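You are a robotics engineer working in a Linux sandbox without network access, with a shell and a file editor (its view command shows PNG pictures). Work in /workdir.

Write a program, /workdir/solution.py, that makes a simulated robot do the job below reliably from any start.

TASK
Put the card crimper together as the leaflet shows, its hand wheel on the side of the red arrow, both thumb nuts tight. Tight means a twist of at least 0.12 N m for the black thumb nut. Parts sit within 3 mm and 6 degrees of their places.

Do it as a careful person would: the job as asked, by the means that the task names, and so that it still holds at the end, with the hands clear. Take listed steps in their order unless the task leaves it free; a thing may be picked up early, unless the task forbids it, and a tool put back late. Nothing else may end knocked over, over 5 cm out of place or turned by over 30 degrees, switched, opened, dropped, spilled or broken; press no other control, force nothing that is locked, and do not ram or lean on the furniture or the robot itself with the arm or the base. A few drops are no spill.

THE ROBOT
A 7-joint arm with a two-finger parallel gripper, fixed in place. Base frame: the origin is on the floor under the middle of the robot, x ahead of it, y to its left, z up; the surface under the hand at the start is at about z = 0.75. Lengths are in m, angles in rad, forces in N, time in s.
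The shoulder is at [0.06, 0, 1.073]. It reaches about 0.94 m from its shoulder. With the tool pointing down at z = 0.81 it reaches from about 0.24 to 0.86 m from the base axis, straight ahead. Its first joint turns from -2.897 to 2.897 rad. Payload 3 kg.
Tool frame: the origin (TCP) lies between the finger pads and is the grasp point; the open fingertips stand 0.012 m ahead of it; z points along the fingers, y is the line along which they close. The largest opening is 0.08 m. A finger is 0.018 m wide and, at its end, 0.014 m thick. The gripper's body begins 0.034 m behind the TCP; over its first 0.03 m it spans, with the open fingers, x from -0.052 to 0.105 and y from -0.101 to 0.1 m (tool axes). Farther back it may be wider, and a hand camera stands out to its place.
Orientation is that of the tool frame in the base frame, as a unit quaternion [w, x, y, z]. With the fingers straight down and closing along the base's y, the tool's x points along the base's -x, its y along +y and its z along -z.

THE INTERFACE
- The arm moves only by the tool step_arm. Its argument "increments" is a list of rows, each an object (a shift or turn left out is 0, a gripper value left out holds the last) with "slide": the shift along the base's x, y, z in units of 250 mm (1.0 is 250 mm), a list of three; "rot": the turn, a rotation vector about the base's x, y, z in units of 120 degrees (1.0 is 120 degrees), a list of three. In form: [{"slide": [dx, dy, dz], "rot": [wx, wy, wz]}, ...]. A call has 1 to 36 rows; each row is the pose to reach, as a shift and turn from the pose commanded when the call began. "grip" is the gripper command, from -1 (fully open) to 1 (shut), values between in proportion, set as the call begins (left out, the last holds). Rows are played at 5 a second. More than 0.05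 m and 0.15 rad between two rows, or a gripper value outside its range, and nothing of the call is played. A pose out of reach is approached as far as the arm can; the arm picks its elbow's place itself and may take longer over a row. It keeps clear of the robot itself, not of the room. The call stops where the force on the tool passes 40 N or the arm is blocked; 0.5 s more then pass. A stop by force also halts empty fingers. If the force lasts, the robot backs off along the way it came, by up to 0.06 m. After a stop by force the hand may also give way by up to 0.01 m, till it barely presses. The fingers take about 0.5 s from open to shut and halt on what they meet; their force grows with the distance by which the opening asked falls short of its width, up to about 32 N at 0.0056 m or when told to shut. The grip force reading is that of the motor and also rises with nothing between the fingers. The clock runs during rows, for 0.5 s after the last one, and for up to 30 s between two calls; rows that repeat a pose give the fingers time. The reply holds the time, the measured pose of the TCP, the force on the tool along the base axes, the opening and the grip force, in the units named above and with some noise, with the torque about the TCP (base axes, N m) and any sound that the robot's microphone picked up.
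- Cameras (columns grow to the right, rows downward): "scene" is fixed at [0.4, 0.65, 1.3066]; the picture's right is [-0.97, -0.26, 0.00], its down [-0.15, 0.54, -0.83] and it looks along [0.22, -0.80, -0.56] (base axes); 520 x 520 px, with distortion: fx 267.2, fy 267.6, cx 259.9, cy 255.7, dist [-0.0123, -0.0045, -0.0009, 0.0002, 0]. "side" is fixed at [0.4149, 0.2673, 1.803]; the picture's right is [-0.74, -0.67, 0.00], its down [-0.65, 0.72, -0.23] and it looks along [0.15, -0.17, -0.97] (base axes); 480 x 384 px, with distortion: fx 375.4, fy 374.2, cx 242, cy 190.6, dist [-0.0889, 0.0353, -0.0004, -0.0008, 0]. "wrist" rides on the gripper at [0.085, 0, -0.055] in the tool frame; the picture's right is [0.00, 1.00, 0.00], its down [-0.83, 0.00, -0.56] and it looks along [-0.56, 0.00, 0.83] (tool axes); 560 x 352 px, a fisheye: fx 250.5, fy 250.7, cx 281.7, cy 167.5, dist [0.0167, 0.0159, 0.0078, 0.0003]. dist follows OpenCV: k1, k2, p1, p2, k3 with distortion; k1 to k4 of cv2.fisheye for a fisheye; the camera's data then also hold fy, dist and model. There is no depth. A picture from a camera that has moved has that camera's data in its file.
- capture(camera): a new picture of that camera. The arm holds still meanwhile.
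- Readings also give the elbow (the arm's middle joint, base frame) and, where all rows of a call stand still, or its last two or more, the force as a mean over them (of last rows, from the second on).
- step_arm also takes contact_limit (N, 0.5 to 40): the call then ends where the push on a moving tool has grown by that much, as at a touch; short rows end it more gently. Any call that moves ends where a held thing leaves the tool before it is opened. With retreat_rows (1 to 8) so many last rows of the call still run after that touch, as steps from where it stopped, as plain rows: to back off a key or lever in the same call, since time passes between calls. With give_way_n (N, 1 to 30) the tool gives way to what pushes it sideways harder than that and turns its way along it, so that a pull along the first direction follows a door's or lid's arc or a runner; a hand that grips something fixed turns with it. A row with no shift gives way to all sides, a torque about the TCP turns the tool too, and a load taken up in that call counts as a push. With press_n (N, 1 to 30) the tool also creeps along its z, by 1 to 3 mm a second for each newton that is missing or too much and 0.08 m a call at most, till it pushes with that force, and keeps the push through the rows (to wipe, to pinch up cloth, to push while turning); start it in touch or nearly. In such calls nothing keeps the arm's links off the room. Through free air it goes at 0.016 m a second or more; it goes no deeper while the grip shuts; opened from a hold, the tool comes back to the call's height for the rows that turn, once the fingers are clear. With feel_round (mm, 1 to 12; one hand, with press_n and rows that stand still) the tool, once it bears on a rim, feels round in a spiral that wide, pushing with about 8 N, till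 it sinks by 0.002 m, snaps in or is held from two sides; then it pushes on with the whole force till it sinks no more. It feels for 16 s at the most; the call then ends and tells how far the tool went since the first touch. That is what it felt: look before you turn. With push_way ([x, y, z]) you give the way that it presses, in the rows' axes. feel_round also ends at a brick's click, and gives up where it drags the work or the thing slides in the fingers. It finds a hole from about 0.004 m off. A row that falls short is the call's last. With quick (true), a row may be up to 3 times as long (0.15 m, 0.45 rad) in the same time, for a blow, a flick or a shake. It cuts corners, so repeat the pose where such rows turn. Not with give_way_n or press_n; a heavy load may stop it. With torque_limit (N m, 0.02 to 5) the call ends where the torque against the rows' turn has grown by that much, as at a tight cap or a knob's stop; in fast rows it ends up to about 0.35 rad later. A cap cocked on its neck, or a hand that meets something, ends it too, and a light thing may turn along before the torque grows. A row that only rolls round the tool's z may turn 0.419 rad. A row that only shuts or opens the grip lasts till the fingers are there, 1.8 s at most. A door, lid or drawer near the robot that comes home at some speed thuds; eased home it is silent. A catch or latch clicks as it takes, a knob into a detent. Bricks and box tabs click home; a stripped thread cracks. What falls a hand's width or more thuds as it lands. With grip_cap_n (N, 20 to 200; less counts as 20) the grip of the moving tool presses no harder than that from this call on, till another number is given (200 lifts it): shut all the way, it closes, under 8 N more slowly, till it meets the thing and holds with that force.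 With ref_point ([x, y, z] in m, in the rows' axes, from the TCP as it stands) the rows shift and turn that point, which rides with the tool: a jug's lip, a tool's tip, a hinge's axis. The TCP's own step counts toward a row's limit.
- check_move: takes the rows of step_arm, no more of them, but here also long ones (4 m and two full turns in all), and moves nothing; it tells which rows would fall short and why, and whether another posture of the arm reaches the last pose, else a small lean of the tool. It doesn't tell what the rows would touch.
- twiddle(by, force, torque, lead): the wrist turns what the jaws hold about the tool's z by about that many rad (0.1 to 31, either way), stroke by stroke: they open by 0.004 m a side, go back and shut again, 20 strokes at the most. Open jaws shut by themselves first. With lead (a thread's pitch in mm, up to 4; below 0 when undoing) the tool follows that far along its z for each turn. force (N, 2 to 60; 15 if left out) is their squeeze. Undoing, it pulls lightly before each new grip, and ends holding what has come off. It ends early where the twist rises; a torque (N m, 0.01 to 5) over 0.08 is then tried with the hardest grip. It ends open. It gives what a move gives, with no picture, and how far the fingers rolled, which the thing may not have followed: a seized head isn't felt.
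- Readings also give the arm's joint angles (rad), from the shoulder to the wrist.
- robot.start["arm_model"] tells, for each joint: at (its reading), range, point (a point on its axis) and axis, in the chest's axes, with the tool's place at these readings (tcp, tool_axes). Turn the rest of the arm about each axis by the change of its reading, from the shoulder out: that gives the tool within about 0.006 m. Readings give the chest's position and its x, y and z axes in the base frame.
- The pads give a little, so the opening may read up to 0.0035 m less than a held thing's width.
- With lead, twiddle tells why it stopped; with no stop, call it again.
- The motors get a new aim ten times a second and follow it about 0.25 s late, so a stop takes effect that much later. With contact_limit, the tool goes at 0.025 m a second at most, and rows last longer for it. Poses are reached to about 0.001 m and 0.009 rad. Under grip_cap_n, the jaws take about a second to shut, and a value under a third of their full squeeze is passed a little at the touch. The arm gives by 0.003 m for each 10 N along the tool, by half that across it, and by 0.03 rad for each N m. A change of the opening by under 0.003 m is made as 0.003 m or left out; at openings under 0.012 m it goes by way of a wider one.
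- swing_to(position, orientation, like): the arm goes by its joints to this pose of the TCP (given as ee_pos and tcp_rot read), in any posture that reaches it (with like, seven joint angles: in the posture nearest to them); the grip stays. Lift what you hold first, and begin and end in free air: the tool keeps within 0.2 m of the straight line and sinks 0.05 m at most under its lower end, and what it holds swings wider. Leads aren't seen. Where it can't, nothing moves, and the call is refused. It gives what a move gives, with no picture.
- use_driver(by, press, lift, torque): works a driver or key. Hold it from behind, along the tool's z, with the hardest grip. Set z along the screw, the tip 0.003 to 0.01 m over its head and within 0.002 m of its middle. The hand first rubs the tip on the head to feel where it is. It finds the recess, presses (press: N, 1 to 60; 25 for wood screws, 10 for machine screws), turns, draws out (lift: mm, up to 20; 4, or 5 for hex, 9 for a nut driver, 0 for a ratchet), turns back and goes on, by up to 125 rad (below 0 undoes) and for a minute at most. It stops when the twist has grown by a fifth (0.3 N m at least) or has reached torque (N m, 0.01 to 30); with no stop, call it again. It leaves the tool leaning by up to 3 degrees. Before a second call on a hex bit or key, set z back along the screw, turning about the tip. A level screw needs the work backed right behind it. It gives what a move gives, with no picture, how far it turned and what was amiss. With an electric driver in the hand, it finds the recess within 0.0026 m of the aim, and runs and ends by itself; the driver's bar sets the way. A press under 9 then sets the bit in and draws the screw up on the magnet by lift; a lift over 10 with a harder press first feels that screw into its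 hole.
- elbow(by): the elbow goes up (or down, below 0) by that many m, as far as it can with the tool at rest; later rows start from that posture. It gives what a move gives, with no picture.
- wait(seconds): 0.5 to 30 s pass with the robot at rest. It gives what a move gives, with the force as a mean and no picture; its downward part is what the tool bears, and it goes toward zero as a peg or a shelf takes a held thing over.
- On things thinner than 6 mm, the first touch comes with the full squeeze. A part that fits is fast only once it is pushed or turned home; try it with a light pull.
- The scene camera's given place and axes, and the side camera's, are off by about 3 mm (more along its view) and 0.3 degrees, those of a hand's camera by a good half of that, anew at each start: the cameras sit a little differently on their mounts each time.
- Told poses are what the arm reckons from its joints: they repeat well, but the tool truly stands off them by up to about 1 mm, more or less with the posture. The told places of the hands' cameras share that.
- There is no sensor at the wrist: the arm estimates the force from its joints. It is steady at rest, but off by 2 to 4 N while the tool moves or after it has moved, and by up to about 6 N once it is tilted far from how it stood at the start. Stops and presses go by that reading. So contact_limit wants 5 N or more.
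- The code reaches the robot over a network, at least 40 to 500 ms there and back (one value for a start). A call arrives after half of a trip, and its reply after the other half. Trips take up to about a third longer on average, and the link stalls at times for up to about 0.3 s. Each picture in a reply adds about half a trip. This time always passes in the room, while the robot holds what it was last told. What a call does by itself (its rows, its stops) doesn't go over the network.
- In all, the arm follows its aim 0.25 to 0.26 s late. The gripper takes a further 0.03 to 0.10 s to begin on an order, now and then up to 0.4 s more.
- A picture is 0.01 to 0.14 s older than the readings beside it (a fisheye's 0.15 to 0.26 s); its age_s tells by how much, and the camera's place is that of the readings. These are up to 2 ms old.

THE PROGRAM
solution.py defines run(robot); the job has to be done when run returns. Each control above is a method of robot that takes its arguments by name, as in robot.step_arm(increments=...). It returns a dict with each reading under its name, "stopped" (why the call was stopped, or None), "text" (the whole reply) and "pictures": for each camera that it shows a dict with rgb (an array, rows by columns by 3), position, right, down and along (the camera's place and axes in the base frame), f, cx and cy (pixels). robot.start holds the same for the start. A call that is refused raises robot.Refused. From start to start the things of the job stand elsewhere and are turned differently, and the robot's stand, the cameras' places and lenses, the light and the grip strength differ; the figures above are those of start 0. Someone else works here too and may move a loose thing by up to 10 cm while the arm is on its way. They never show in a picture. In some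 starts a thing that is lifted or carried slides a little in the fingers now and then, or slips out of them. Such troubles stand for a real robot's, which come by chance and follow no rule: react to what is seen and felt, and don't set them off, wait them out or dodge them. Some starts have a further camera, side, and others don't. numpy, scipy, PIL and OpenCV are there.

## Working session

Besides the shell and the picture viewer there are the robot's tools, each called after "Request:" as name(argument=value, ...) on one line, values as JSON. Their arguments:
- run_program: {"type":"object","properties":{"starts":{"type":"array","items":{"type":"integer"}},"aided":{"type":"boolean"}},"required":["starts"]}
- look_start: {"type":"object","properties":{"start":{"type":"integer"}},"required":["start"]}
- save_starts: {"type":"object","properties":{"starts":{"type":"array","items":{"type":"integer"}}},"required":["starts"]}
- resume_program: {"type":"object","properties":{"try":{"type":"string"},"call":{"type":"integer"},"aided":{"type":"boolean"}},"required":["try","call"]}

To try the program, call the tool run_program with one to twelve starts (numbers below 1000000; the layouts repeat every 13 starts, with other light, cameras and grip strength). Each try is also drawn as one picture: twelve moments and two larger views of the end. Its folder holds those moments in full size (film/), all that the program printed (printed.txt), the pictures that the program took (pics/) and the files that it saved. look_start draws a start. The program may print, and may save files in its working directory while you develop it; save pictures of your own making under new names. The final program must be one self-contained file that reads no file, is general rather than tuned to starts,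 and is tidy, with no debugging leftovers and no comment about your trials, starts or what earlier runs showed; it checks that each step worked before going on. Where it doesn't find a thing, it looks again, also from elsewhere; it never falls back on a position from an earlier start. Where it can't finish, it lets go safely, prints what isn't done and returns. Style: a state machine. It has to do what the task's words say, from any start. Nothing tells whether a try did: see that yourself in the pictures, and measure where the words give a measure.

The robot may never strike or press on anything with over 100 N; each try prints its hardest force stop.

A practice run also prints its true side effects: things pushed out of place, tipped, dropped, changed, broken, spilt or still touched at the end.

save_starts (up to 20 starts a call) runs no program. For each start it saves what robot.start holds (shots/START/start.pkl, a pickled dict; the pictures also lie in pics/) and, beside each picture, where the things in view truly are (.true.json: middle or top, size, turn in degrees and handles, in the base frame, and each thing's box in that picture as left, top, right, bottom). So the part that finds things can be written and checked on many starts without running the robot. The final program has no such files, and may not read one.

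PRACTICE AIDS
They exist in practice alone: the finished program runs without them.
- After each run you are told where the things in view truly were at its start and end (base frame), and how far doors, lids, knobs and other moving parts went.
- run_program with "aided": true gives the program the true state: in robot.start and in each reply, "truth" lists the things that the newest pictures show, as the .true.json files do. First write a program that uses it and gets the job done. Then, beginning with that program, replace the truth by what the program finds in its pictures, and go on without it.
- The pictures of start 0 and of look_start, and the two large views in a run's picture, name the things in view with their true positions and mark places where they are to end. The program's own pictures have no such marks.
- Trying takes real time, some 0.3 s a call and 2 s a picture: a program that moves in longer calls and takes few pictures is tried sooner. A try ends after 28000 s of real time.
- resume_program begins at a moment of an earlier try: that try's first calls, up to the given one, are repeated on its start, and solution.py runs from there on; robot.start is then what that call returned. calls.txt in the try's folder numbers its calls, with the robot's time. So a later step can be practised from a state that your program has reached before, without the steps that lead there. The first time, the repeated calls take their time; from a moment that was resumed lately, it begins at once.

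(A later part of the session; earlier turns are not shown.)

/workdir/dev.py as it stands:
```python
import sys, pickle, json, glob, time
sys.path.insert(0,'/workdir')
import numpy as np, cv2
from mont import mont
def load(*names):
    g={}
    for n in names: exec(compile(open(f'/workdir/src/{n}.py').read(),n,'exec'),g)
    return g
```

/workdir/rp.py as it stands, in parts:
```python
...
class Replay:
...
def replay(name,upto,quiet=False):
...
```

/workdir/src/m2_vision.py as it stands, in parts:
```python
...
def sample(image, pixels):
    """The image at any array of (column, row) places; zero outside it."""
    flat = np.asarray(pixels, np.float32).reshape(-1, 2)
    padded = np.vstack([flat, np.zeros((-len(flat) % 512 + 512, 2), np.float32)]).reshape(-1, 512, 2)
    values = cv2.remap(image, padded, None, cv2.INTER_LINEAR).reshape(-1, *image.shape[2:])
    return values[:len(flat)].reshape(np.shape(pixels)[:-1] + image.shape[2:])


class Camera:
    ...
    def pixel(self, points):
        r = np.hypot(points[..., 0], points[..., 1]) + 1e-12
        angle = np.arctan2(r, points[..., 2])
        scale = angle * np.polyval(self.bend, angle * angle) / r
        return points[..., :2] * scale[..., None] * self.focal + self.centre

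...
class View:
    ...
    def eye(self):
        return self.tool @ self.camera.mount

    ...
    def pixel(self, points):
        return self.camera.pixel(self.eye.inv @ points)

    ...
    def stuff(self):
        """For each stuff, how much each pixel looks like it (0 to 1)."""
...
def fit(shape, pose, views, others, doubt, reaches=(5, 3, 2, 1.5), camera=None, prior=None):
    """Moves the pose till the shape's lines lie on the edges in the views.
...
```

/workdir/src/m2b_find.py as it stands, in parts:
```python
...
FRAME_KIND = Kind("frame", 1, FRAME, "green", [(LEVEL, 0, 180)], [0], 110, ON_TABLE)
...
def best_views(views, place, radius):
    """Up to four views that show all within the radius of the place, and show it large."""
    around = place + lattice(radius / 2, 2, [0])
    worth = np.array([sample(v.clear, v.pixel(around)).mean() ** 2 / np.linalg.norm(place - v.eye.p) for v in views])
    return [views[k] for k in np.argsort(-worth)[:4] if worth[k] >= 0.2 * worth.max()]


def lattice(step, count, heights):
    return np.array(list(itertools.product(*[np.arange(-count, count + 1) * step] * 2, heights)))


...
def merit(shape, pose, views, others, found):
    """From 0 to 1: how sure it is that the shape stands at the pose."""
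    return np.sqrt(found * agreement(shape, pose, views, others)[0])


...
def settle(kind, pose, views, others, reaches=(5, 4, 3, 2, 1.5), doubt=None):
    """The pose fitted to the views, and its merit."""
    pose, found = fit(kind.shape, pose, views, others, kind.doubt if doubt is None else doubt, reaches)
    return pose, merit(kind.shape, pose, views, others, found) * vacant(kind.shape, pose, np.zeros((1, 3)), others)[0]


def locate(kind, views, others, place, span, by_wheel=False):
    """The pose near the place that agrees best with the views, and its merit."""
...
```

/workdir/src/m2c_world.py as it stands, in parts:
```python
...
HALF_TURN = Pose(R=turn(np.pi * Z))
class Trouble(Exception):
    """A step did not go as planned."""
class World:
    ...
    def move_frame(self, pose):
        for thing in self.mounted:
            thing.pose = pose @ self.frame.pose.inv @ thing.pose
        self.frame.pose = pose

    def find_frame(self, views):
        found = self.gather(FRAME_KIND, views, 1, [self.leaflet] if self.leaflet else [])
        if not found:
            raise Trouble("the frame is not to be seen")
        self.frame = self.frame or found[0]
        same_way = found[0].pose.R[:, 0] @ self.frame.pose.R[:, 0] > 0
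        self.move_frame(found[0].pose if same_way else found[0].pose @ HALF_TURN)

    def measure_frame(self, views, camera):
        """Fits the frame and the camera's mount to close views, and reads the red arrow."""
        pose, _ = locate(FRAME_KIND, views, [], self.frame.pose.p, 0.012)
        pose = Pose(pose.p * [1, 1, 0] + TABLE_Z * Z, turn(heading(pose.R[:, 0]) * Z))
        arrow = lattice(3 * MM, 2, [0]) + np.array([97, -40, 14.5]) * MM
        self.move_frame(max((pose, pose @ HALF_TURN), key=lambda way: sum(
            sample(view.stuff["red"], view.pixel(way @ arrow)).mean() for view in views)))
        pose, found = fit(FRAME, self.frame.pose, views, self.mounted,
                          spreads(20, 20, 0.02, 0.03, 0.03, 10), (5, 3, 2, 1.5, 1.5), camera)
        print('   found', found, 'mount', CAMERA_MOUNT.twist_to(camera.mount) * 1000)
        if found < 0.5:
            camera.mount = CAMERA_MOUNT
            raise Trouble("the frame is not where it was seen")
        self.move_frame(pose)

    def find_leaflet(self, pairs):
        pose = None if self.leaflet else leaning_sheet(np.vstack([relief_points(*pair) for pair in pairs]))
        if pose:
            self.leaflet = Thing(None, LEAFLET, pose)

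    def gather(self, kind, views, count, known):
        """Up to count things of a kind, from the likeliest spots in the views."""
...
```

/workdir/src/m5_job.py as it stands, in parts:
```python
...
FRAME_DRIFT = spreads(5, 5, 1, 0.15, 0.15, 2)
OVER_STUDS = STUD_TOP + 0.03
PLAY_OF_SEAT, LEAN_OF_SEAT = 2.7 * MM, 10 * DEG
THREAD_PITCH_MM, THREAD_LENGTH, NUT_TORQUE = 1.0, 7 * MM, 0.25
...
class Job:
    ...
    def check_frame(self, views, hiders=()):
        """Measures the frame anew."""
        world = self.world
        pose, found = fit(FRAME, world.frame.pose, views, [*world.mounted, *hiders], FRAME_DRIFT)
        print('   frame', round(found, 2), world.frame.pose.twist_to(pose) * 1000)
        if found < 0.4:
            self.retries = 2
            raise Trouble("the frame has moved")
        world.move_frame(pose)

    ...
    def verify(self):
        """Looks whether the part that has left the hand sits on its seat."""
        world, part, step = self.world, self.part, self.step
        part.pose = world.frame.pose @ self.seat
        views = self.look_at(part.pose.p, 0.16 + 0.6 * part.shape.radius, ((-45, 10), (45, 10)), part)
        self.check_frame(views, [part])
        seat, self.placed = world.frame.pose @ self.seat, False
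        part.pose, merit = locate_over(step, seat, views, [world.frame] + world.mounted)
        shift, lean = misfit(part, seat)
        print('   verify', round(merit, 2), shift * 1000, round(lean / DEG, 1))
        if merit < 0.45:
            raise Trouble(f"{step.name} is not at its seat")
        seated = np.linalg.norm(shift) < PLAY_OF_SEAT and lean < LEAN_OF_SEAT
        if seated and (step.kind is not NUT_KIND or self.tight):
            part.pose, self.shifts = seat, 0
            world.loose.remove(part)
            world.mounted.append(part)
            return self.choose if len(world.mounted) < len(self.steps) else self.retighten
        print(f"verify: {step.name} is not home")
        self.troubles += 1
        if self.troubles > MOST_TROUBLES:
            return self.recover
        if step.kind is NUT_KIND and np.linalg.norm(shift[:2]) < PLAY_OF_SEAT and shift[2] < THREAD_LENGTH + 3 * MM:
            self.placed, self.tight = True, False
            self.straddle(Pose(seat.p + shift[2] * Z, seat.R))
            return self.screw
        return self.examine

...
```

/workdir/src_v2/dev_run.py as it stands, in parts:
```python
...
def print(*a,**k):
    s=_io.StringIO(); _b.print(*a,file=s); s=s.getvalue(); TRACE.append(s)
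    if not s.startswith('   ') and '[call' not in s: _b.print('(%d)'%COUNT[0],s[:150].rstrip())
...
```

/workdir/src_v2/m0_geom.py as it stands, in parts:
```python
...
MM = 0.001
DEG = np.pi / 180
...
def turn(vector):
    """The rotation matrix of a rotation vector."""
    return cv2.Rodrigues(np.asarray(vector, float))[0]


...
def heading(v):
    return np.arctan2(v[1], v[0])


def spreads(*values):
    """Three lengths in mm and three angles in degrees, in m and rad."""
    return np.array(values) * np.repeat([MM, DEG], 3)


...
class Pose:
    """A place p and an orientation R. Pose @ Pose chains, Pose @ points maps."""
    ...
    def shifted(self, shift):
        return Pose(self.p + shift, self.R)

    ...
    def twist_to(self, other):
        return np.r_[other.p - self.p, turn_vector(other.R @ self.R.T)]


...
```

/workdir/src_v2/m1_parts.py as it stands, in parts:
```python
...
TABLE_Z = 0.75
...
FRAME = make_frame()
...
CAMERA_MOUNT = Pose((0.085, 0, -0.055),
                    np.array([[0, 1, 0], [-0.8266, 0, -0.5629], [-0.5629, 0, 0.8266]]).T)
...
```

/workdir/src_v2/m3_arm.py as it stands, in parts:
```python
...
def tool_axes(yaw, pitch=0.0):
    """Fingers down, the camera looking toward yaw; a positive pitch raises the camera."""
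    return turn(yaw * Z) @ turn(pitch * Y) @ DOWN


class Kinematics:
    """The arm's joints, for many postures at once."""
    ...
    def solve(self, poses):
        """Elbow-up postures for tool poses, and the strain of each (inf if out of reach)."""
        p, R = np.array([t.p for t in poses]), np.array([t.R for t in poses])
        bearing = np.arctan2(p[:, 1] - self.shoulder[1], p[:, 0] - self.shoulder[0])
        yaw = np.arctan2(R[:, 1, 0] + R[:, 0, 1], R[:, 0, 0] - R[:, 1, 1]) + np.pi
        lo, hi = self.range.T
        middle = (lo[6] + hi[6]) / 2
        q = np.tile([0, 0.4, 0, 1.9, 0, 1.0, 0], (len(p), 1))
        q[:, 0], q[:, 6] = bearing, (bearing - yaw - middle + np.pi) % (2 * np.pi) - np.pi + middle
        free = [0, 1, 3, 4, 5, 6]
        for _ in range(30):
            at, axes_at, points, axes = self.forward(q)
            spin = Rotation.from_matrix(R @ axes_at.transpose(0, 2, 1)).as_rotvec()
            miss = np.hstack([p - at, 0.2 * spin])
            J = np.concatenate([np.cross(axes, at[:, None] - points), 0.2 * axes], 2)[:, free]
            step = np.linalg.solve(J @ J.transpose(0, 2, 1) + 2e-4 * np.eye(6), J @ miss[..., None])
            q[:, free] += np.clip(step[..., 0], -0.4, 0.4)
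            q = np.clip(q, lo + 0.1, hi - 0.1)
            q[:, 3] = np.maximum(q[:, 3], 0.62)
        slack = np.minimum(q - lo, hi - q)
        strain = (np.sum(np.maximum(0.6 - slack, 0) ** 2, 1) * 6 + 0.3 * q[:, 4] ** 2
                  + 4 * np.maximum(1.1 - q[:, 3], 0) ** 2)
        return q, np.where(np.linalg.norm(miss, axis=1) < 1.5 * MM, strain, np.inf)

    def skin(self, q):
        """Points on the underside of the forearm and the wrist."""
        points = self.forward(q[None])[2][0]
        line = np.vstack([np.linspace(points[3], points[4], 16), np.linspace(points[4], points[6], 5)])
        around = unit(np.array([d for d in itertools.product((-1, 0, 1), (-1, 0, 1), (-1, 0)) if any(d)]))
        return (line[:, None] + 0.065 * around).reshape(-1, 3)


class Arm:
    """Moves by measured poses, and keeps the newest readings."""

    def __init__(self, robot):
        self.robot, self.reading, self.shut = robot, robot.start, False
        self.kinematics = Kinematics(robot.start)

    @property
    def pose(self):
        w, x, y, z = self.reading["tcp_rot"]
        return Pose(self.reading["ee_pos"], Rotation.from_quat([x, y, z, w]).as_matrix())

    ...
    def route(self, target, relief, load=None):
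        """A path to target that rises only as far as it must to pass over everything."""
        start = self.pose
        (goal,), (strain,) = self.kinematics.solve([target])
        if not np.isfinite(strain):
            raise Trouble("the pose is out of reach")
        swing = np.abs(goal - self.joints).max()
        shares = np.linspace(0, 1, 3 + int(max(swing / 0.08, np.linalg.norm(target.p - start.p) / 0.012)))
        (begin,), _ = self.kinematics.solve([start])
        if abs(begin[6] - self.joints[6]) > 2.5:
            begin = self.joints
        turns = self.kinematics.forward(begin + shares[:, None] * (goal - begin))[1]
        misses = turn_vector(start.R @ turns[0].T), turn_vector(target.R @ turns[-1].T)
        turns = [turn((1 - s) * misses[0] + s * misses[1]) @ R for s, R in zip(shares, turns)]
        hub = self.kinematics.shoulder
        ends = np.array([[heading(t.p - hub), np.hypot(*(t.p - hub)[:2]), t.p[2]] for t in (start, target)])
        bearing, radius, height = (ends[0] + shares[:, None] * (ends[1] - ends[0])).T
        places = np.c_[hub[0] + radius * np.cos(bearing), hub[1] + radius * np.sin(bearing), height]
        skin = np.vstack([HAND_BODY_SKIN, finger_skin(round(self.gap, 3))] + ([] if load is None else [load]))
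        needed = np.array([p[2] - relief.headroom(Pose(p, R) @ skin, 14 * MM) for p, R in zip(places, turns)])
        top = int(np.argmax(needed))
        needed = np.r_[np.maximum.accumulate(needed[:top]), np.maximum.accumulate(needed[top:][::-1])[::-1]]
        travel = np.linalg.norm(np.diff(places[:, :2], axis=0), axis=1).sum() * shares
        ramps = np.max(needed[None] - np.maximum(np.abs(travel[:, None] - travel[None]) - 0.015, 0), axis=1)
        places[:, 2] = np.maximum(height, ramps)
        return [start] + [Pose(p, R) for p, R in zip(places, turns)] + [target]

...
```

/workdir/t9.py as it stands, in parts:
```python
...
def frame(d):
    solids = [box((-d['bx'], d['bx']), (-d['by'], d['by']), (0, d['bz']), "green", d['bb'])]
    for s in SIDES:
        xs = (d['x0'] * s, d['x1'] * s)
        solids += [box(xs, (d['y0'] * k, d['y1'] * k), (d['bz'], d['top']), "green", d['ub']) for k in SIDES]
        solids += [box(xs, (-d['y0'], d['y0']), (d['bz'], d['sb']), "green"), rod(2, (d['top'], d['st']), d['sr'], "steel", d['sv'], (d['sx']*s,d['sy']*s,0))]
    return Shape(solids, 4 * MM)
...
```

```bash
cd /workdir; cut -c1-190 runs/017_start5/trace.txt | grep -v "^   hold\|^   over" | head -230
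```

```text
SWEEP [call 0, t 0, cpu 0] 
    frame 0.75 [478.58 606.85 747.95]
OVERVIEW [call 13, t 20, cpu 3] 
CALIBRATE [call 30, t 42, cpu 4] 
   found 0.85829145 mount [ 1.53 -1.32 -3.23 -4.11  0.7  -3.41]
    bridge 0.81 [657.54 484.96 769.64]
    hand wheel roller 0.75 [314.27 852.19 780.96]
    plain roller 0.76 [223.75 784.23 776.26]
    brass block 0.69 [596.37 421.71 772.36]
    brass block 0.56 [579.93 334.63 759.25]
    thumb nut 0.84 [660.5  383.75 767.23]
    thumb nut 0.81 [560.9  496.02 764.7 ]
    board 0.59 [628.66 456.41 748.78]
    board 0.51 [279.79 825.51 749.01]
   fittings [0.12 0.14 0.26 0.65]
   fittings [1.03 1.32 0.24 0.21]
HAUL [call 39, t 60, cpu 33] 
   last look 0.9 [ 1.29  0.36  0.45 -1.74 -6.16  0.35]
   gap 0.016 [-1.2 -1.9  1.6]
CALIBRATE [call 48, t 108, cpu 33] 
   found 0.83888054 mount [ 1.71 -1.4  -3.32 -2.88 -1.36 -5.67]
CHOOSE [call 58, t 128, cpu 36] 
EXAMINE [call 58, t 128, cpu 36] 
   examine hand wheel roller 0.73 [314.51 851.22 785.03] [-0.21 -0.08  0.98]
   plan 4.45 True [46.04 -0.49  2.77] [-0.35  0.16 -0.92] 0.052000000000000005 [0.3  0.62 0.77]
PICK [call 65, t 144, cpu 43] [ 0.98  0.99  0.29  1.17  0.13  0.72 -0.96]
   last look 0.72 [-0.18  0.52 -0.28  6.65  2.78 -0.28]
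   gap 0.0357 [ 0.5 -2.5  2.4]
SET_DOWN [call 72, t 161, cpu 43] 
CHOOSE [call 78, t 175, cpu 44] 
EXAMINE [call 78, t 175, cpu 44] 
   examine hand wheel roller 0.74 [299.52 614.56 769.29] [-0.08  0.01  1.  ]
   plan 1.73 False [-20.   0.   3.] [ 0.  0. -1.] 0.052000000000000005 [0.46 0.58 0.79]
PICK [call 84, t 188, cpu 52] [ 1.15  0.5   0.04  1.8  -0.1   0.92 -0.66]
   last look 0.62 [ 0.93  1.71  0.56  8.16 -6.45  7.72]
   gap 0.0355 [1.9 0.6 1.7]
ALIGN [call 91, t 207, cpu 52] [ 1.31  0.66 -0.1   1.88  0.08  0.56  0.25]
   frame 0.58 [ 0.1   0.32 -0.42 -3.9  -2.93  0.47]
   frame 0.62 [-0.1  -0.43  0.09  1.84  1.46  1.2 ]
INSERT [call 98, t 219, cpu 54] [ 1.07  0.63 -0.12  1.69  0.09  0.82 -0.17]
   lowered False 29.2 [ 2.1  0.1 -1.8]
   lowered True 1.4 [ 0.6  0.2 -1.5]
RELEASE [call 103, t 235, cpu 54] 
VERIFY [call 105, t 240, cpu 54] 
   frame 0.83 [-0.34  0.21 -0.    0.62  2.26 -8.12]
   verify 0.84 [-0.22  0.29  0.31] 0.3
CHOOSE [call 110, t 248, cpu 55] 
EXAMINE [call 110, t 248, cpu 55] 
   examine plain roller 0.83 [224.03 785.54 775.15] [ 0.11 -0.02  0.99]
   plan 0.7 False [0. 0. 3.] [ 0.21  0.   -0.98] 0.052000000000000005 [0.46 0.58 0.83]
PICK [call 115, t 257, cpu 58] [ 1.19  0.88  0.19  1.22 -0.11  0.99 -0.7 ]
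   last look 0.65 [ 0.19  0.56  0.38 -0.79  0.12  4.48]
   gap 0.0355 [-0.9 -1.2  4.4]
ALIGN [call 122, t 270, cpu 58] [ 1.35  1.07  0.02  1.14 -0.02  0.73 -0.04]
   frame 0.84 [ 0.77 -0.41  0.35  0.37 -2.18  7.16]
   frame 0.8 [-0.09 -0.05  0.17 -1.99 -0.8  -1.51]
INSERT [call 129, t 282, cpu 59] [ 1.04  0.62 -0.08  1.74  0.1   0.61 -0.18]
   lowered True 0.4 [-0.1  0.4 -0.1]
RELEASE [call 133, t 292, cpu 59] 
VERIFY [call 135, t 296, cpu 59] 
   frame 0.82 [-0.04 -0.02 -0.52 -1.04  1.78 -0.58]
   verify 0.75 [ 0.07 -0.43  0.12] 0.2
CHOOSE [call 140, t 305, cpu 60] 
EXAMINE [call 140, t 305, cpu 60] 
   examine brass block 0.83 [597.4  422.88 771.87] [-0.  0.  1.]
   plan 0.82 False [ 0.  0. 13.] [ 0.  0. -1.] 0.039 [0.49 0.64 0.85]
PICK [call 145, t 314, cpu 62] [ 0.74  0.7  -0.08  1.6  -0.02  0.91 -0.68]
   last look 0.84 [-1.7   0.5   0.05  7.27  4.6   4.49]
   gap 0.0227 [0.1 1.2 1. ]
ALIGN [call 152, t 328, cpu 63] [ 0.55  0.75  0.14  1.66 -0.12  0.74 -1.58]
   frame 0.77 [-0.51  0.75 -0.1   4.82  2.08 -1.56]
   frame 0.77 [-0.8  -0.12  0.96  3.17  4.18  6.68]
INSERT [call 158, t 342, cpu 64] [ 1.15  0.96 -0.28  1.1   0.26  1.11  1.36]
   lowered False -1.0 [ 1.2 -0.5  4.4]
RELEASE [call 162, t 349, cpu 64] 
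VERIFY [call 164, t 352, cpu 64] 
   frame 0.53 [ 0.02 -0.32 -0.12 -2.49 -0.06 -8.7 ]
   verify 0.65 [ 0.37  0.95 -2.21] 1.2
CHOOSE [call 169, t 361, cpu 64] 
EXAMINE [call 169, t 361, cpu 64] 
   examine brass block 0.67 [579.84 337.06 761.06] [-0.81 -0.58  0.  ]
   plan 2.84 True [-10.72   0.     7.77] [ 0.91 -0.   -0.42] 0.034600000000000006 [0.59 0.3  0.77]
PICK [call 174, t 370, cpu 71] [ 0.7   0.56 -0.13  1.9   0.02  0.74 -0.69]
pick: the pose is out of reach
RECOVER [call 174, t 370, cpu 71] 
OVERVIEW [call 176, t 382, cpu 71] 
    frame 0.65 [455.35 576.84 749.44]
CALIBRATE [call 193, t 400, cpu 74] 
   found 0.7848407 mount [ 1.88 -0.13 -2.85 -1.03 -2.24  1.32]
    bridge 0.85 [657.88 484.46 768.83]
    brass block 0.68 [578.77 335.42 760.9 ]
    thumb nut 0.86 [561.26 496.22 764.82]
    thumb nut 0.84 [661.9  383.26 765.19]
    board 0.51 [279.81 825.53 749.3 ]
    board 0.62 [628.44 456.2  749.2 ]
   fittings [0.2  0.65 0.13 0.13]
   fittings [0.11 0.12 0.03 1.36]
CHOOSE [call 202, t 420, cpu 91] 
EXAMINE [call 202, t 420, cpu 91] 
   examine brass block 0.68 [579.75 336.71 760.47] [-0.82 -0.58  0.  ]
   plan 3.08 True [-8.6  0.   8. ] [ 0.87  0.   -0.5 ] 0.034600000000000006 [0.53 0.34 0.77]
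PICK [call 208, t 449, cpu 98] [ 0.63  0.55 -0.05  1.9  -0.03  0.76 -0.66]
   last look 0.74 [ 0.32  0.16  0.55 -4.6   3.35 -1.91]
   gap 0.0185 [ 0.4  1.  -0.7]
SET_DOWN [call 215, t 468, cpu 99] 
CHOOSE [call 221, t 480, cpu 99] 
EXAMINE [call 221, t 480, cpu 99] 
   examine brass block 0.69 [534.07 333.21 763.77] [-0. -0.  1.]
   plan 0.8 False [ 0.  0. 13.] [ 0.  0. -1.] 0.039 [0.42 0.52 0.85]
PICK [call 226, t 488, cpu 103] [ 0.71  0.45 -0.08  2.07 -0.02  0.7  -0.66]
   last look 0.78 [ 0.34  0.59  0.    5.41 -4.76 -2.93]
   gap 0.0227 [-0.1  0.7  0.8]
ALIGN [call 233, t 502, cpu 103] [ 0.7   0.52 -0.08  2.1   0.09  0.5  -0.59]
   frame 0.72 [ 1.06 -0.56  0.55 -2.04 -3.06  0.75]
   frame 0.75 [ 0.09 -0.33 -0.2  -1.83 -3.92  0.49]
INSERT [call 240, t 515, cpu 105] [ 0.74  0.5   0.24  1.9  -0.16  0.76 -1.59]
   lowered True -0.8 [ 0.  -0.3  0.6]
RELEASE [call 244, t 522, cpu 105] 
VERIFY [call 246, t 525, cpu 105] 
   frame 0.83 [-1.18 -0.01 -1.26 -0.54  5.39  1.25]
   verify 0.66 [ 0.28  1.51 -1.11] 3.0
CHOOSE [call 251, t 536, cpu 106] 
EXAMINE [call 251, t 536, cpu 106] 
   examine bridge 0.75 [657.16 484.86 770.06] [-0. -0.  1.]
   plan 0.02 False [0. 0. 3.] [ 0.  0. -1.] 0.07200000000000001 [0.46 0.58 0.87]
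PICK [call 256, t 546, cpu 108] [ 0.68  0.88 -0.01  1.17 -0.05  1.15 -0.69]
   last look 0.86 [-0.8   1.48  0.64 -1.57 -1.3   0.34]
   gap 0.0559 [0.6 2.1 1.8]
ALIGN [call 263, t 561, cpu 109] [ 0.86  1.08 -0.29  1.09  0.3   1.    1.35]
   frame 0.68 [ 0.19 -0.19  1.47  0.8   0.91 -5.68]
   frame 0.68 [-0.09  0.07  0.1   0.71  1.   -0.27]
INSERT [call 270, t 573, cpu 110] [ 0.95  0.64  0.02  1.57 -0.01  0.94 -0.1 ]
   lowered False -1.1 [0.4 2.3 3.4]
RELEASE [call 274, t 581, cpu 110] 
VERIFY [call 276, t 585, cpu 110] 
   frame 0.89 [ 0.12 -0.02 -0.97 -0.49  0.3   3.1 ]
   verify 0.76 [ 0.22 -0.4  -1.16] 1.4
CHOOSE [call 281, t 593, cpu 111] 
EXAMINE [call 281, t 593, cpu 111] 
   examine thumb nut 0.85 [662.25 384.82 764.88] [-0. -0.  1.]
   plan 0.34 False [0. 0. 9.] [ 0.  0. -1.] 0.043 [0.47 0.65 0.88]
PICK [call 286, t 603, cpu 114] [ 0.58  0.82 -0.    1.42 -0.06  0.97 -0.65]
   last look 0.86 [ 0.18 -0.79  0.28 -4.75 -3.66  0.01]
   gap 0.0269 [1.  0.  0.4]
ALIGN [call 293, t 619, cpu 114] [ 0.83  0.89 -0.33  1.47  0.34  0.84  1.2 ]
   frame 0.8 [-1.08  0.25 -0.01  1.23 -1.11 -8.21]
   frame 0.78 [ 0.05  0.05 -0.03  0.62 -0.87  0.04]
INSERT [call 300, t 632, cpu 116] [ 0.96  0.89  0.07  1.11 -0.06  1.15 -0.3 ]
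   lowered True 6.0 [3.2 4.5 0.5]
SCREW [call 304, t 638, cpu 116] 
   twiddled None 17.977 0.8976
   twiddled None 15.533 0.8966
   twiddled the twist at the wrist rose to the torque asked for 3.77 0.8966
VERIFY [call 308, t 794, cpu 116] 
   frame 0.66 [-0.03  0.28 -0.29 -2.6   1.59  1.65]
   verify 0.84 [-0.15  0.28 -0.51] 1.0
CHOOSE [call 313, t 804, cpu 117] 
EXAMINE [call 313, t 804, cpu 117] 
   examine thumb nut 0.84 [561.   497.15 765.32] [-0. -0.  1.]
   plan 0.0 False [0. 0. 7.] [ 0.  0. -1.] 0.043 [0.44 0.51 0.88]
PICK [call 318, t 814, cpu 120] [ 0.44  0.66  0.34  1.74 -0.22  0.73 -0.61]
   last look 0.8 [ 0.37 -0.61  0.2   0.23  4.96  0.  ]
   gap 0.0262 [ 0.6 -1.   0.5]
ALIGN [call 325, t 828, cpu 120] [ 0.34  0.94  0.55  1.5  -0.58  0.88 -2.07]
   [326 step_arm] stopped in row 8: the held thing left the tool; the commanded pose is now the measured one [] {'wrist_force': [0.0, 0.1, -0.1], 'ft_torque': [-0.07, 0.2, -0.07], 'finger_ga
align: stopped in row 8: the held thing left the tool; the commanded pose is now the measured one
RECOVER [call 326, t 831, cpu 120] 
OVERVIEW [call 329, t 836, cpu 120] 
    frame 0.42 [455.91 576.18 750.04]
    frame 0.42 [455.9  576.18 750.02]
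    frame 0.42 [455.9  576.19 750.01]
CALIBRATE [call 346, t 857, cpu 126] 
   found 0.82299453 mount [ 0.68  0.53 -3.79 -2.34  5.4   3.45]
    thumb nut 0.8 [556.1  496.23 765.55]
    board 0.58 [626.38 456.14 749.67]
    board 0.47 [279.27 823.15 749.34]
   fittings [0.09 0.1  0.18 0.73]
   fittings [0.03 0.44 0.07 0.09]
CHOOSE [call 356, t 882, cpu 135] 
EXAMINE [call 356, t 882, cpu 135] 
   examine thumb nut 0.71 [555.77 499.81 761.4 ] [ 0. -0.  1.]
   plan 1.07 False [ 0.  0. 11.] [ 0.  0. -1.] 0.043 [0.44 0.51 0.88]
PICK [call 363, t 902, cpu 138] [ 0.8   0.63 -0.03  1.61 -0.04  0.97 -0.68]
   last look 0.54 [-3.12 -0.65  0.31 -0.07  1.33  0.01]
   gap 0.0271 [-0.3  0.3  1. ]
ALIGN [call 370, t 917, cpu 139] [ 0.63  0.83  0.19  1.56 -0.21  0.77 -1.77]
   frame 0.65 [-0.38 -0.59  0.63 -2.13  1.27 -3.84]
   frame 0.71 [-0.68  0.17 -0.05 -0.35  0.2   6.36]
INSERT [call 377, t 929, cpu 140] [ 0.93  0.44  0.    1.88 -0.01  0.81 -0.39]
   lowered True 5.9 [-0.3  0.9  1.4]
SCREW [call 381, t 934, cpu 140] 
   twiddled None 18.326 0.8964
   twiddled None 15.708 0.8955
   twiddled the twist at the wrist rose to the torque asked for 3.752 0.8957
VERIFY [call 385, t 1092, cpu 140] 
   frame 0.74 [-0.23 -0.9  -1.    1.07  0.82 -6.85]
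   verify 0.74 [0.58 0.73 0.4 ] 0.7
RETIGHTEN [call 390, t 1102, cpu 141] 
   twiddled the twist at the wrist rose to the torque asked for 0.524 0.8937
REPORT [call 395, t 1139, cpu 141] 
The crimper is together and both thumb nuts are tight.
```

View /workdir/runs/017_start5/film.png

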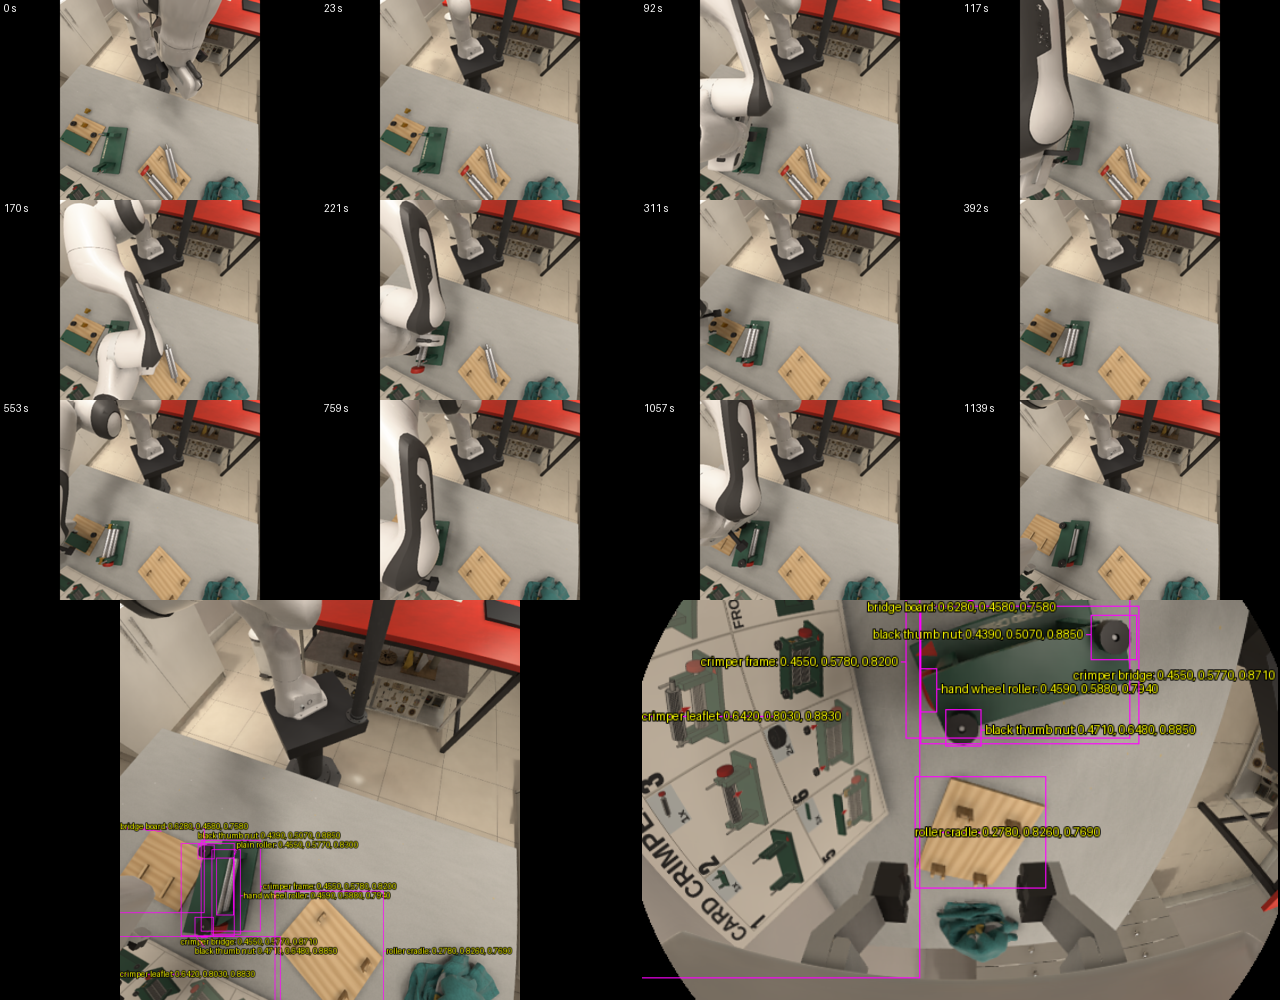

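```bash
cd /workdir && cut -c1-170 runs/017_start3/trace.txt | grep -v "^   over" | sed -n '62,200p'; cat > t22.py <<'E'
from rp import *
J=replay('017_start5',174,True)
K=J.arm.kinematics; t=J.part.pose@J.grasp.pose
q,s=K.solve([t.shifted(u*Z) for u in np.arange(0,0.07,0.01)]); print(q,s); print(t.p,t.R)
E
OMP_NUM_THREADS=1 python3 t22.py
```

```text
PICK [call 109, t 228, cpu 47] [-0.24  0.57 -0.03  1.84 -0.05  0.8  -0.65]
   last look 0.8 [ 0.29 -0.98  0.09  1.1   6.26  6.43]
   gap 0.0228 [-2.3  1.1  1. ]
ALIGN [call 116, t 241, cpu 47] [-0.39  0.61  0.11  1.91 -0.09  0.61 -1.22]
   hold 2 [0.66 0.82 0.82] [-1.01 -0.01  2.58 -5.17 24.08  7.39]
   hold 0 [0.87 0.83 0.83] [-0.01  0.    0.02  0.07 -0.    0.29]
   frame 0.77 [ 0.14 -0.38  0.2   0.03 -2.67  3.65]
   hold 0 [0.87 0.81 0.82] [ 0.04  0.01 -0.   -0.4   0.9  -0.83]
   frame 0.75 [-0.02  0.17  0.41 -0.01 -1.5  -1.13]
INSERT [call 123, t 256, cpu 49] [-0.11  0.68  0.61  1.7  -0.45  0.92 -2.5 ]
   lowered False -1.0 [-5.2 -0.5  5.1]
RELEASE [call 127, t 262, cpu 49] 
VERIFY [call 129, t 266, cpu 49] 
   frame 0.89 [ 0.74  0.24 -0.13  0.26  1.47  2.37]
   verify 0.75 [-0.44 -0.45 -0.24] 2.3
CHOOSE [call 136, t 280, cpu 50] 
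EXAMINE [call 136, t 280, cpu 50] 
   examine brass block 0.65 [567.77 -31.28 760.29] [-1.    0.07 -0.  ]
   plan 3.22 True [0.   8.72 7.77] [ 0.   -0.91 -0.42] 0.039 [ 0.53 -0.04  0.77]
PICK [call 141, t 290, cpu 54] [ 0.44  0.36 -0.47  2.31  0.18  0.58 -0.8 ]
   last look 0.65 [-1.65 -0.04 -0.77 -0.89 -0.91  3.01]
   gap 0.0228 [-1.4  1.3  2. ]
SET_DOWN [call 148, t 305, cpu 54] 
   hold 1 [0.5  0.56 0.56] [ -2.62  -0.16   0.68   3.23 -38.24   1.82]
CHOOSE [call 154, t 317, cpu 55] 
EXAMINE [call 154, t 317, cpu 55] 
   examine brass block 0.78 [529.38 -36.45 764.61] [-0.  0.  1.]
   plan 0.82 False [ 0.  0. 13.] [ 0.  0. -1.] 0.039 [0.67 0.13 0.85]
PICK [call 159, t 326, cpu 58] [ 0.56  0.26 -0.6   2.45  0.18  0.55 -0.81]
   last look 0.81 [ 0.02  0.51 -0.22  3.6   3.63  0.43]
   gap 0.0228 [-1.5 -0.5 -0.4]
ALIGN [call 166, t 341, cpu 58] [ 0.12  0.32 -0.17  2.48  0.14  0.35 -2.74]
   [167 step_arm] stopped in row 5: the held thing left the tool; the commanded pose is now the measured one [] {'wrist_force': [-3.5, 0.6, 0.8], 'ft_torque': [-0.1, -0.2
align: stopped in row 5: the held thing left the tool; the commanded pose is now the measured one
RECOVER [call 167, t 343, cpu 59] 
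OVERVIEW [call 170, t 348, cpu 59] 
    frame 0.14 [763.24 -64.91 750.05]
    frame 0.34 [658.1  190.41 749.8 ]
    frame 0.65 [672.41 196.72 749.82]
CALIBRATE [call 188, t 370, cpu 65] 
   found 0.80213827 mount [-0.14  0.1   2.3  -4.28 -4.15 -4.96]
    bridge 0.75 [728.35 -79.05 768.69]
    brass block 0.53 [569.05 -20.59 762.9 ]
    thumb nut 0.83 [684.57  50.45 757.15]
    thumb nut 0.81 [648.97  56.31 764.01]
    board 0.56 [679.27 457.5  749.83]
    board 0.59 [686.87 -77.58 749.11]
   fittings [0.16 0.6  0.09 0.08]
   fittings [0.08 0.11 0.02 1.37]
HAUL [call 197, t 394, cpu 84] 
CHOOSE [call 197, t 394, cpu 84] 
EXAMINE [call 197, t 394, cpu 84] 
   examine brass block 0.76 [570.26 -19.21 764.2 ] [-0.  0.  1.]
   plan 0.8 False [ 0.  0. 13.] [ 0.  0. -1.] 0.039 [0.67 0.13 0.85]
PICK [call 203, t 424, cpu 88] [ 0.09  0.31 -0.12  2.32 -0.04  0.59 -0.65]
   last look 0.8 [-0.11 -1.2   0.26 -0.68 -1.5  -4.65]
   gap 0.0228 [-2.5 -1.1  1.6]
ALIGN [call 210, t 439, cpu 88] [ 0.19  0.39 -0.21  2.35  0.21  0.4   0.21]
   hold 0 [0.87 0.81 0.81] [ 0.49 -0.36 -0.26  0.84  1.32 -1.38]
   hold 0 [0.87 0.82 0.81] [ 0.22 -0.04 -0.15  0.43  0.32 -0.73]
   frame 0.76 [ -0.23   0.47   0.48   1.77   0.76 -15.27]
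   hold 0 [0.82 0.78 0.78] [ 0.1   0.   -0.09 -0.06 -0.43 -0.62]
   frame 0.69 [-0.09  0.16 -0.14 -0.35 -1.89  5.14]
INSERT [call 218, t 458, cpu 90] [-0.16  0.5   0.39  1.92 -0.26  0.78 -2.78]
   lowered False -0.8 [-0.9 -1.8  3.5]
RELEASE [call 222, t 464, cpu 90] 
VERIFY [call 224, t 468, cpu 90] 
   frame 0.79 [-0.03 -1.22  0.09 -0.67 -1.72 11.41]
   verify 0.66 [-0.19 -0.25 -0.85] 1.1
CHOOSE [call 230, t 482, cpu 90] 
EXAMINE [call 230, t 482, cpu 90] 
   examine bridge 0.77 [726.51 -78.1  771.62] [-0.  0.  1.]
   plan 0.01 False [0. 0. 3.] [ 0.  0. -1.] 0.07200000000000001 [0.67 0.2  0.87]
PICK [call 235, t 491, cpu 93] [-0.08  0.56 -0.06  1.73 -0.04  0.92 -0.69]
   last look 0.8 [ 0.47  0.42 -0.2   1.99 -1.76 -6.16]
   gap 0.0558 [-1.   0.4 -0.2]
ALIGN [call 242, t 504, cpu 93] [-0.25  0.74  0.14  1.71 -0.16  0.7  -1.56]
   hold 2 [0.42 0.45 0.57] [ 0.15 -0.03  2.43 26.53 -3.51 -1.07]
   hold 0 [0.62 0.59 0.59] [ 0.02 -0.    0.01  1.73 -0.27 -0.01]
   frame 0.65 [ 0.94  0.76  0.05  0.61 -1.69 -4.93]
   hold 0 [0.66 0.62 0.63] [-0.02  0.01  0.02  0.55 -0.    0.01]
   frame 0.68 [ 0.05  0.14 -0.01  0.49 -0.76 -0.09]
INSERT [call 249, t 514, cpu 94] [ 0.07  0.5   0.26  1.82 -0.16  0.87 -1.18]
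   lowered False -0.1 [-1.3 -0.5  2.9]
RELEASE [call 253, t 522, cpu 94] 
VERIFY [call 255, t 526, cpu 94] 
   frame 0.69 [ 0.9   0.35  0.83  0.04 -0.59 -4.35]
   verify 0.73 [-0.14 -0.51 -0.94] 0.9
CHOOSE [call 260, t 536, cpu 95] 
EXAMINE [call 260, t 536, cpu 95] 
   examine thumb nut 0.86 [684.39  51.38 759.48] [-0. -0.  1.]
   plan 2.41 True [-0.13  0.23 11.49] [ 0.04 -0.08 -1.  ] 0.043 [ 0.71 -0.08  0.77]
PICK [call 265, t 546, cpu 101] [-0.08  0.45  0.12  2.08  0.02  0.55 -0.76]
   last look 0.65 [ 0.47  0.71  0.14 -0.93  1.7  -0.01]
   gap 0.0265 [-3.8  1.5 -0.4]
SET_DOWN [call 272, t 563, cpu 101] 
   hold 0 [0.79 0.75 0.75] [ 0.87 -0.3   0.36  0.77 -0.97 -0.06]
CHOOSE [call 278, t 576, cpu 101] 
EXAMINE [call 278, t 576, cpu 101] 
   examine thumb nut 0.82 [707.62 -77.74 766.98] [-0. -0.  1.]
   plan 0.0 False [0. 0. 7.] [ 0.  0. -1.] 0.043 [0.65 0.27 0.89]
PICK [call 283, t 584, cpu 104] [-0.05  0.63 -0.06  1.75 -0.02  0.83 -0.67]
   last look 0.84 [ 0.16 -0.66  0.03  3.49 -1.35  0.  ]
   gap 0.0269 [-2.9  0.9  1.3]
ALIGN [call 290, t 597, cpu 104] [-0.15  0.69  0.03  1.8  -0.02  0.65 -0.98]
   hold 0 [0.82 0.78 0.78] [-0.34 -0.21 -0.02 -0.81  0.73  0.  ]
   hold 0 [0.81 0.77 0.77] [-0.13 -0.05  0.07  0.39  0.52 -0.  ]
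   frame 0.81 [-1.75 -0.35 -0.99 -1.6   6.14  3.76]
   hold 0 [0.83 0.8  0.8 ] [ 0.02 -0.01 -0.   -0.18  0.49  0.  ]
   frame 0.82 [ 0.03 -0.13  0.02 -1.38  2.49  1.72]
INSERT [call 297, t 611, cpu 106] [-0.11  0.57  0.59  1.8  -0.39  0.89 -2.76]
   lowered True 6.6 [-2.6  0.6  2.5]
SCREW [call 299, t 615, cpu 106] 
   twiddled None 20.944 0.8951
   twiddled None 15.708 0.8928
   twiddled the twist at the wrist rose to the torque asked for 1.117 0.8928
VERIFY [call 303, t 762, cpu 106] 
   frame 0.78 [-0.26  0.09 -1.6   1.28  0.84  0.07]
   verify 0.75 [-0.18  0.11  0.51] 1.8
CHOOSE [call 308, t 769, cpu 107] 
EXAMINE [call 308, t 769, cpu 107] 
   examine thumb nut 0.77 [648.56  56.58 763.56] [0.13 0.99 0.01]
   plan 6.74 True [-0.    5.83  1.55] [-0.   -0.94  0.33] 0.043 [ 0.63 -0.02  0.77]
PICK [call 313, t 780, cpu 112] [ 0.12  0.41 -0.03  2.05 -0.05  0.74 -0.66]
   last look 0.81 [ 0.59 -0.52  0.21 -3.53  0.48 -5.62]
   gap 0.0253 [-2.2  1.  -0.8]
SET_DOWN [call 320, t 795, cpu 112] 
   hold 0 [0.76 0.71 0.71] [ 0.18 -0.34  0.01 -0.07 -0.1  -0.2 ]
CHOOSE [call 326, t 808, cpu 113] 
EXAMINE [call 326, t 808, cpu 113] 
   examine thumb nut 0.54 [626.32 -18.15 770.93] [-0.99  0.13  0.04]
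   plan 2.93 True [0.   8.86 3.65] [-0.   -0.95 -0.3 ] 0.043 [ 0.63 -0.06  0.77]
PICK [call 332, t 821, cpu 124] [ 0.04  0.42 -0.06  2.1  -0.04  0.68 -0.65]
   last look 0.76 [-0.35 -0.2  -0.23 -1.01 -8.03  2.12]
   gap 0.0252 [-0.7  1.5  0.9]
SET_DOWN [call 339, t 842, cpu 124] 
   hold 0 [0.75 0.74 0.73] [-0.36 -0.32 -0.19 -0.12  0.26 -0.42]
CHOOSE [call 345, t 853, cpu 124] 
EXAMINE [call 345, t 853, cpu 124] 
[[ 0.524  0.673  0.     2.188 -0.259 -0.159  0.169]
 [ 0.514  0.646  0.     2.195 -0.325 -0.142  0.225]
 [ 0.497  0.622  0.     2.196 -0.438 -0.122  0.322]
 [ 0.489  0.597  0.     2.202 -0.497 -0.106  0.375]
 [ 0.502  0.569  0.     2.22  -0.43  -0.096  0.32 ]
 [ 0.679  0.546  0.     2.188  0.731 -0.037 -0.678]
 [ 0.662  0.516  0.     2.215  0.602 -0.031 -0.564]
 [ 0.643  0.488  0.     2.236  0.474 -0.021 -0.453]] [0.221 0.196 0.185 0.176   inf 0.183 0.127 0.08 ]
[0.574 0.333 0.772] [[-0.737 -0.582  0.344]
 [-0.527  0.813  0.246]
 [-0.423 -0.    -0.906]]
```

```bash
cd /workdir && python3 - <<'E'
def sub(path, old, new, count=1):
    s=open(path).read()
    assert s.count(old)>=1, (path, old)
    open(path,'w').write(s.replace(old,new,count))
p='src/m3_arm.py'
sub(p,'''        free = [0, 1, 3, 4, 5, 6]
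''','''        ease = np.array([1, 1, 0.15, 1, 1, 1, 1])
''')
sub(p,'''0.2 * axes], 2)[:, free]
            step = np.linalg.solve(J @ J.transpose(0, 2, 1) + 2e-4 * np.eye(6), J @ miss[..., None])
            q[:, free] += np.clip(step[..., 0], -0.4, 0.4)
            q = np.clip(q, lo + 0.1, hi - 0.1)''','''0.2 * axes], 2) * ease[:, None]
            step = np.linalg.solve(J @ J.transpose(0, 2, 1) + 2e-4 * np.eye(7), J @ miss[..., None])
            q = np.clip(q + np.clip(step[..., 0] * ease, -0.4, 0.4), lo + 0.1, hi - 0.1)''')
sub(p,'''+ 0.3 * q[:, 4] ** 2
''','''+ 0.3 * q[:, 4] ** 2 + q[:, 2] ** 2
''')
sub(p,'''        (goal,), (strain,) = self.kinematics.solve([target])
        if not np.isfinite(strain):
            raise Trouble("the pose is out of reach")
        swing = np.abs(goal - self.joints).max()
        shares = np.linspace(0, 1, 3 + int(max(swing / 0.08, np.linalg.norm(target.p - start.p) / 0.012)))
        (begin,), _ = self.kinematics.solve([start])
''','''        (begin, goal), _ = self.kinematics.solve([start, target])
        swing = np.abs(goal - self.joints).max()
        shares = np.linspace(0, 1, 3 + int(max(swing / 0.08, np.linalg.norm(target.p - start.p) / 0.012)))
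''')
s=open(p).read()
a=s.index('\n    def skin(self, q):'); b=s.index('\n\nclass Arm')
open(p,'w').write(s[:a]+s[b:])

p='src/m2c_world.py'
sub(p,'''    def find_frame(self, views):
        found = self.gather(FRAME_KIND, views, 1, [self.leaflet] if self.leaflet else [])
''','''    def find_frame(self, views):
        """Finds the frame in the views, unless they show that it has stayed where it was."""
        if self.frame:
            near = best_views(views, self.frame.pose.p, 0.12)
            print('   stayed', settle(FRAME_KIND, self.frame.pose, near, self.mounted)[1])
            if settle(FRAME_KIND, self.frame.pose, near, self.mounted)[1] > FRAME_KIND.sure:
                return
        found = self.gather(FRAME_KIND, views, 1, [self.leaflet] if self.leaflet else [])
''')
s=open(p).read()
a=s.index('    def measure_frame'); b=s.index('    def find_leaflet')
s=s[:a]+'''    def measure_frame(self, views, camera):
        """Fits the frame to close views and reads the red arrow. A bare frame corrects the camera's mount, too."""
        pose, _ = locate(FRAME_KIND, views, self.mounted, self.frame.pose.p, 0.012)
        pose = Pose(pose.p * [1, 1, 0] + TABLE_Z * Z, turn(heading(pose.R[:, 0]) * Z))
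        arrow = lattice(3 * MM, 2, [0]) + np.array([97, -40, 14.5]) * MM
        self.move_frame(max((pose, pose @ HALF_TURN), key=lambda way: sum(
            sample(view.stuff["red"], view.pixel(way @ arrow)).mean() for view in views)))
        mount = camera.mount
        pose, found = fit(FRAME, self.frame.pose, views, self.mounted, spreads(20, 20, 0.02, 0.03, 0.03, 10),
                          (5, 3, 2, 1.5, 1.5), None if self.mounted else camera)
        print('   found', found, merit(FRAME, pose, views, self.mounted, found), 'mount', CAMERA_MOUNT.twist_to(camera.mount) * 1000)
        if merit(FRAME, pose, views, self.mounted, found) < (0.45 if self.mounted else 0.55):
            camera.mount = mount
            raise Trouble("the frame is not where it was seen")
        self.move_frame(pose)

'''+s[b:]
open(p,'w').write(s)

p='src/m5_job.py'
sub(p,'''        pose, found = fit(FRAME, world.frame.pose, views, [*world.mounted, *hiders], FRAME_DRIFT)
        print('   frame', round(found, 2), world.frame.pose.twist_to(pose) * 1000)
        if found < 0.4:''','''        pose, merit = settle(FRAME_KIND, world.frame.pose, views, [*world.mounted, *hiders], (5, 3, 2, 1.5), FRAME_DRIFT)
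        print('   frame', round(merit, 2), world.frame.pose.twist_to(pose) * 1000)
        if merit < 0.45:''')
sub(p,'''        seated = np.linalg.norm(shift) < PLAY_OF_SEAT and lean < LEAN_OF_SEAT
        if seated and''','''        over_seat = np.linalg.norm(shift[:2]) < PLAY_OF_SEAT
        if over_seat and shift[2] < GAP_OVER_SEAT and lean < LEAN_OF_SEAT and''')
sub(p,'''np.linalg.norm(shift[:2]) < PLAY_OF_SEAT and shift[2] < THREAD''','''over_seat and shift[2] < THREAD''')
sub(p,'PLAY_OF_SEAT, LEAN_OF_SEAT = 2.7 * MM, 10 * DEG','PLAY_OF_SEAT, GAP_OVER_SEAT, LEAN_OF_SEAT = 3.5 * MM, 2.2 * MM, 10 * DEG')
E
./b.sh; cat > t22.py <<'E'
from rp import *
import time
r=Replay('017_start5',1); K=Kinematics(r.start)
t=Pose([0.574,0.333,0.772],Rotation.from_matrix([[-0.737,-0.582,0.344],[-0.527,0.813,0.246],[-0.423,0,-0.906]]).as_matrix())
q,s=K.solve([t.shifted(u*Z) for u in np.arange(0,0.07,0.01)]); print(q,s)
ps=[Pose((0.06+r*np.cos(b),r*np.sin(b),0.8),tool_axes(y*DEG,p*DEG)) for r,b,y,p in [(0.5,0,0,0),(0.7,1,40,20),(0.7,-1,100,20),(0.79,0,170,0),(0.85,0,90,0),(0.4,0.5,90,30)]]
print(*K.solve(ps))
E
OMP_NUM_THREADS=1 python3 t22.py
```

```text
[[ 0.526  0.671  0.044  2.194 -0.006 -0.16  -0.061]
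 [ 0.525  0.644  0.047  2.206  0.004 -0.144 -0.069]
 [ 0.525  0.617  0.05   2.217  0.02  -0.127 -0.083]
 [ 0.526  0.59   0.053  2.226  0.046 -0.11  -0.104]
 [ 0.531  0.563  0.054  2.235  0.084 -0.093 -0.136]
 [ 0.54   0.537  0.053  2.242  0.133 -0.074 -0.176]
 [ 0.554  0.511  0.047  2.248  0.18  -0.054 -0.213]
 [ 0.567  0.485  0.038  2.254  0.207 -0.034 -0.234]] [0.204 0.171 0.14  0.112 0.087 0.066 0.049 0.035]
[[-0.     0.386 -0.     2.383 -0.     0.372 -0.   ]
 [ 0.974  1.055  0.001  1.075  0.095  1.35   0.24 ]
 [-0.999  0.751 -0.016  1.806 -0.433  0.285 -2.357]
 [ 0.     1.191  0.     0.867  0.     1.084 -2.967]
 [ 0.     1.628  0.     0.62  -0.     1.551 -1.571]
 [ 0.629  0.308 -0.007  2.471 -0.609  0.785 -0.422]] [0.    0.005 0.056 0.241   inf 0.119]
```

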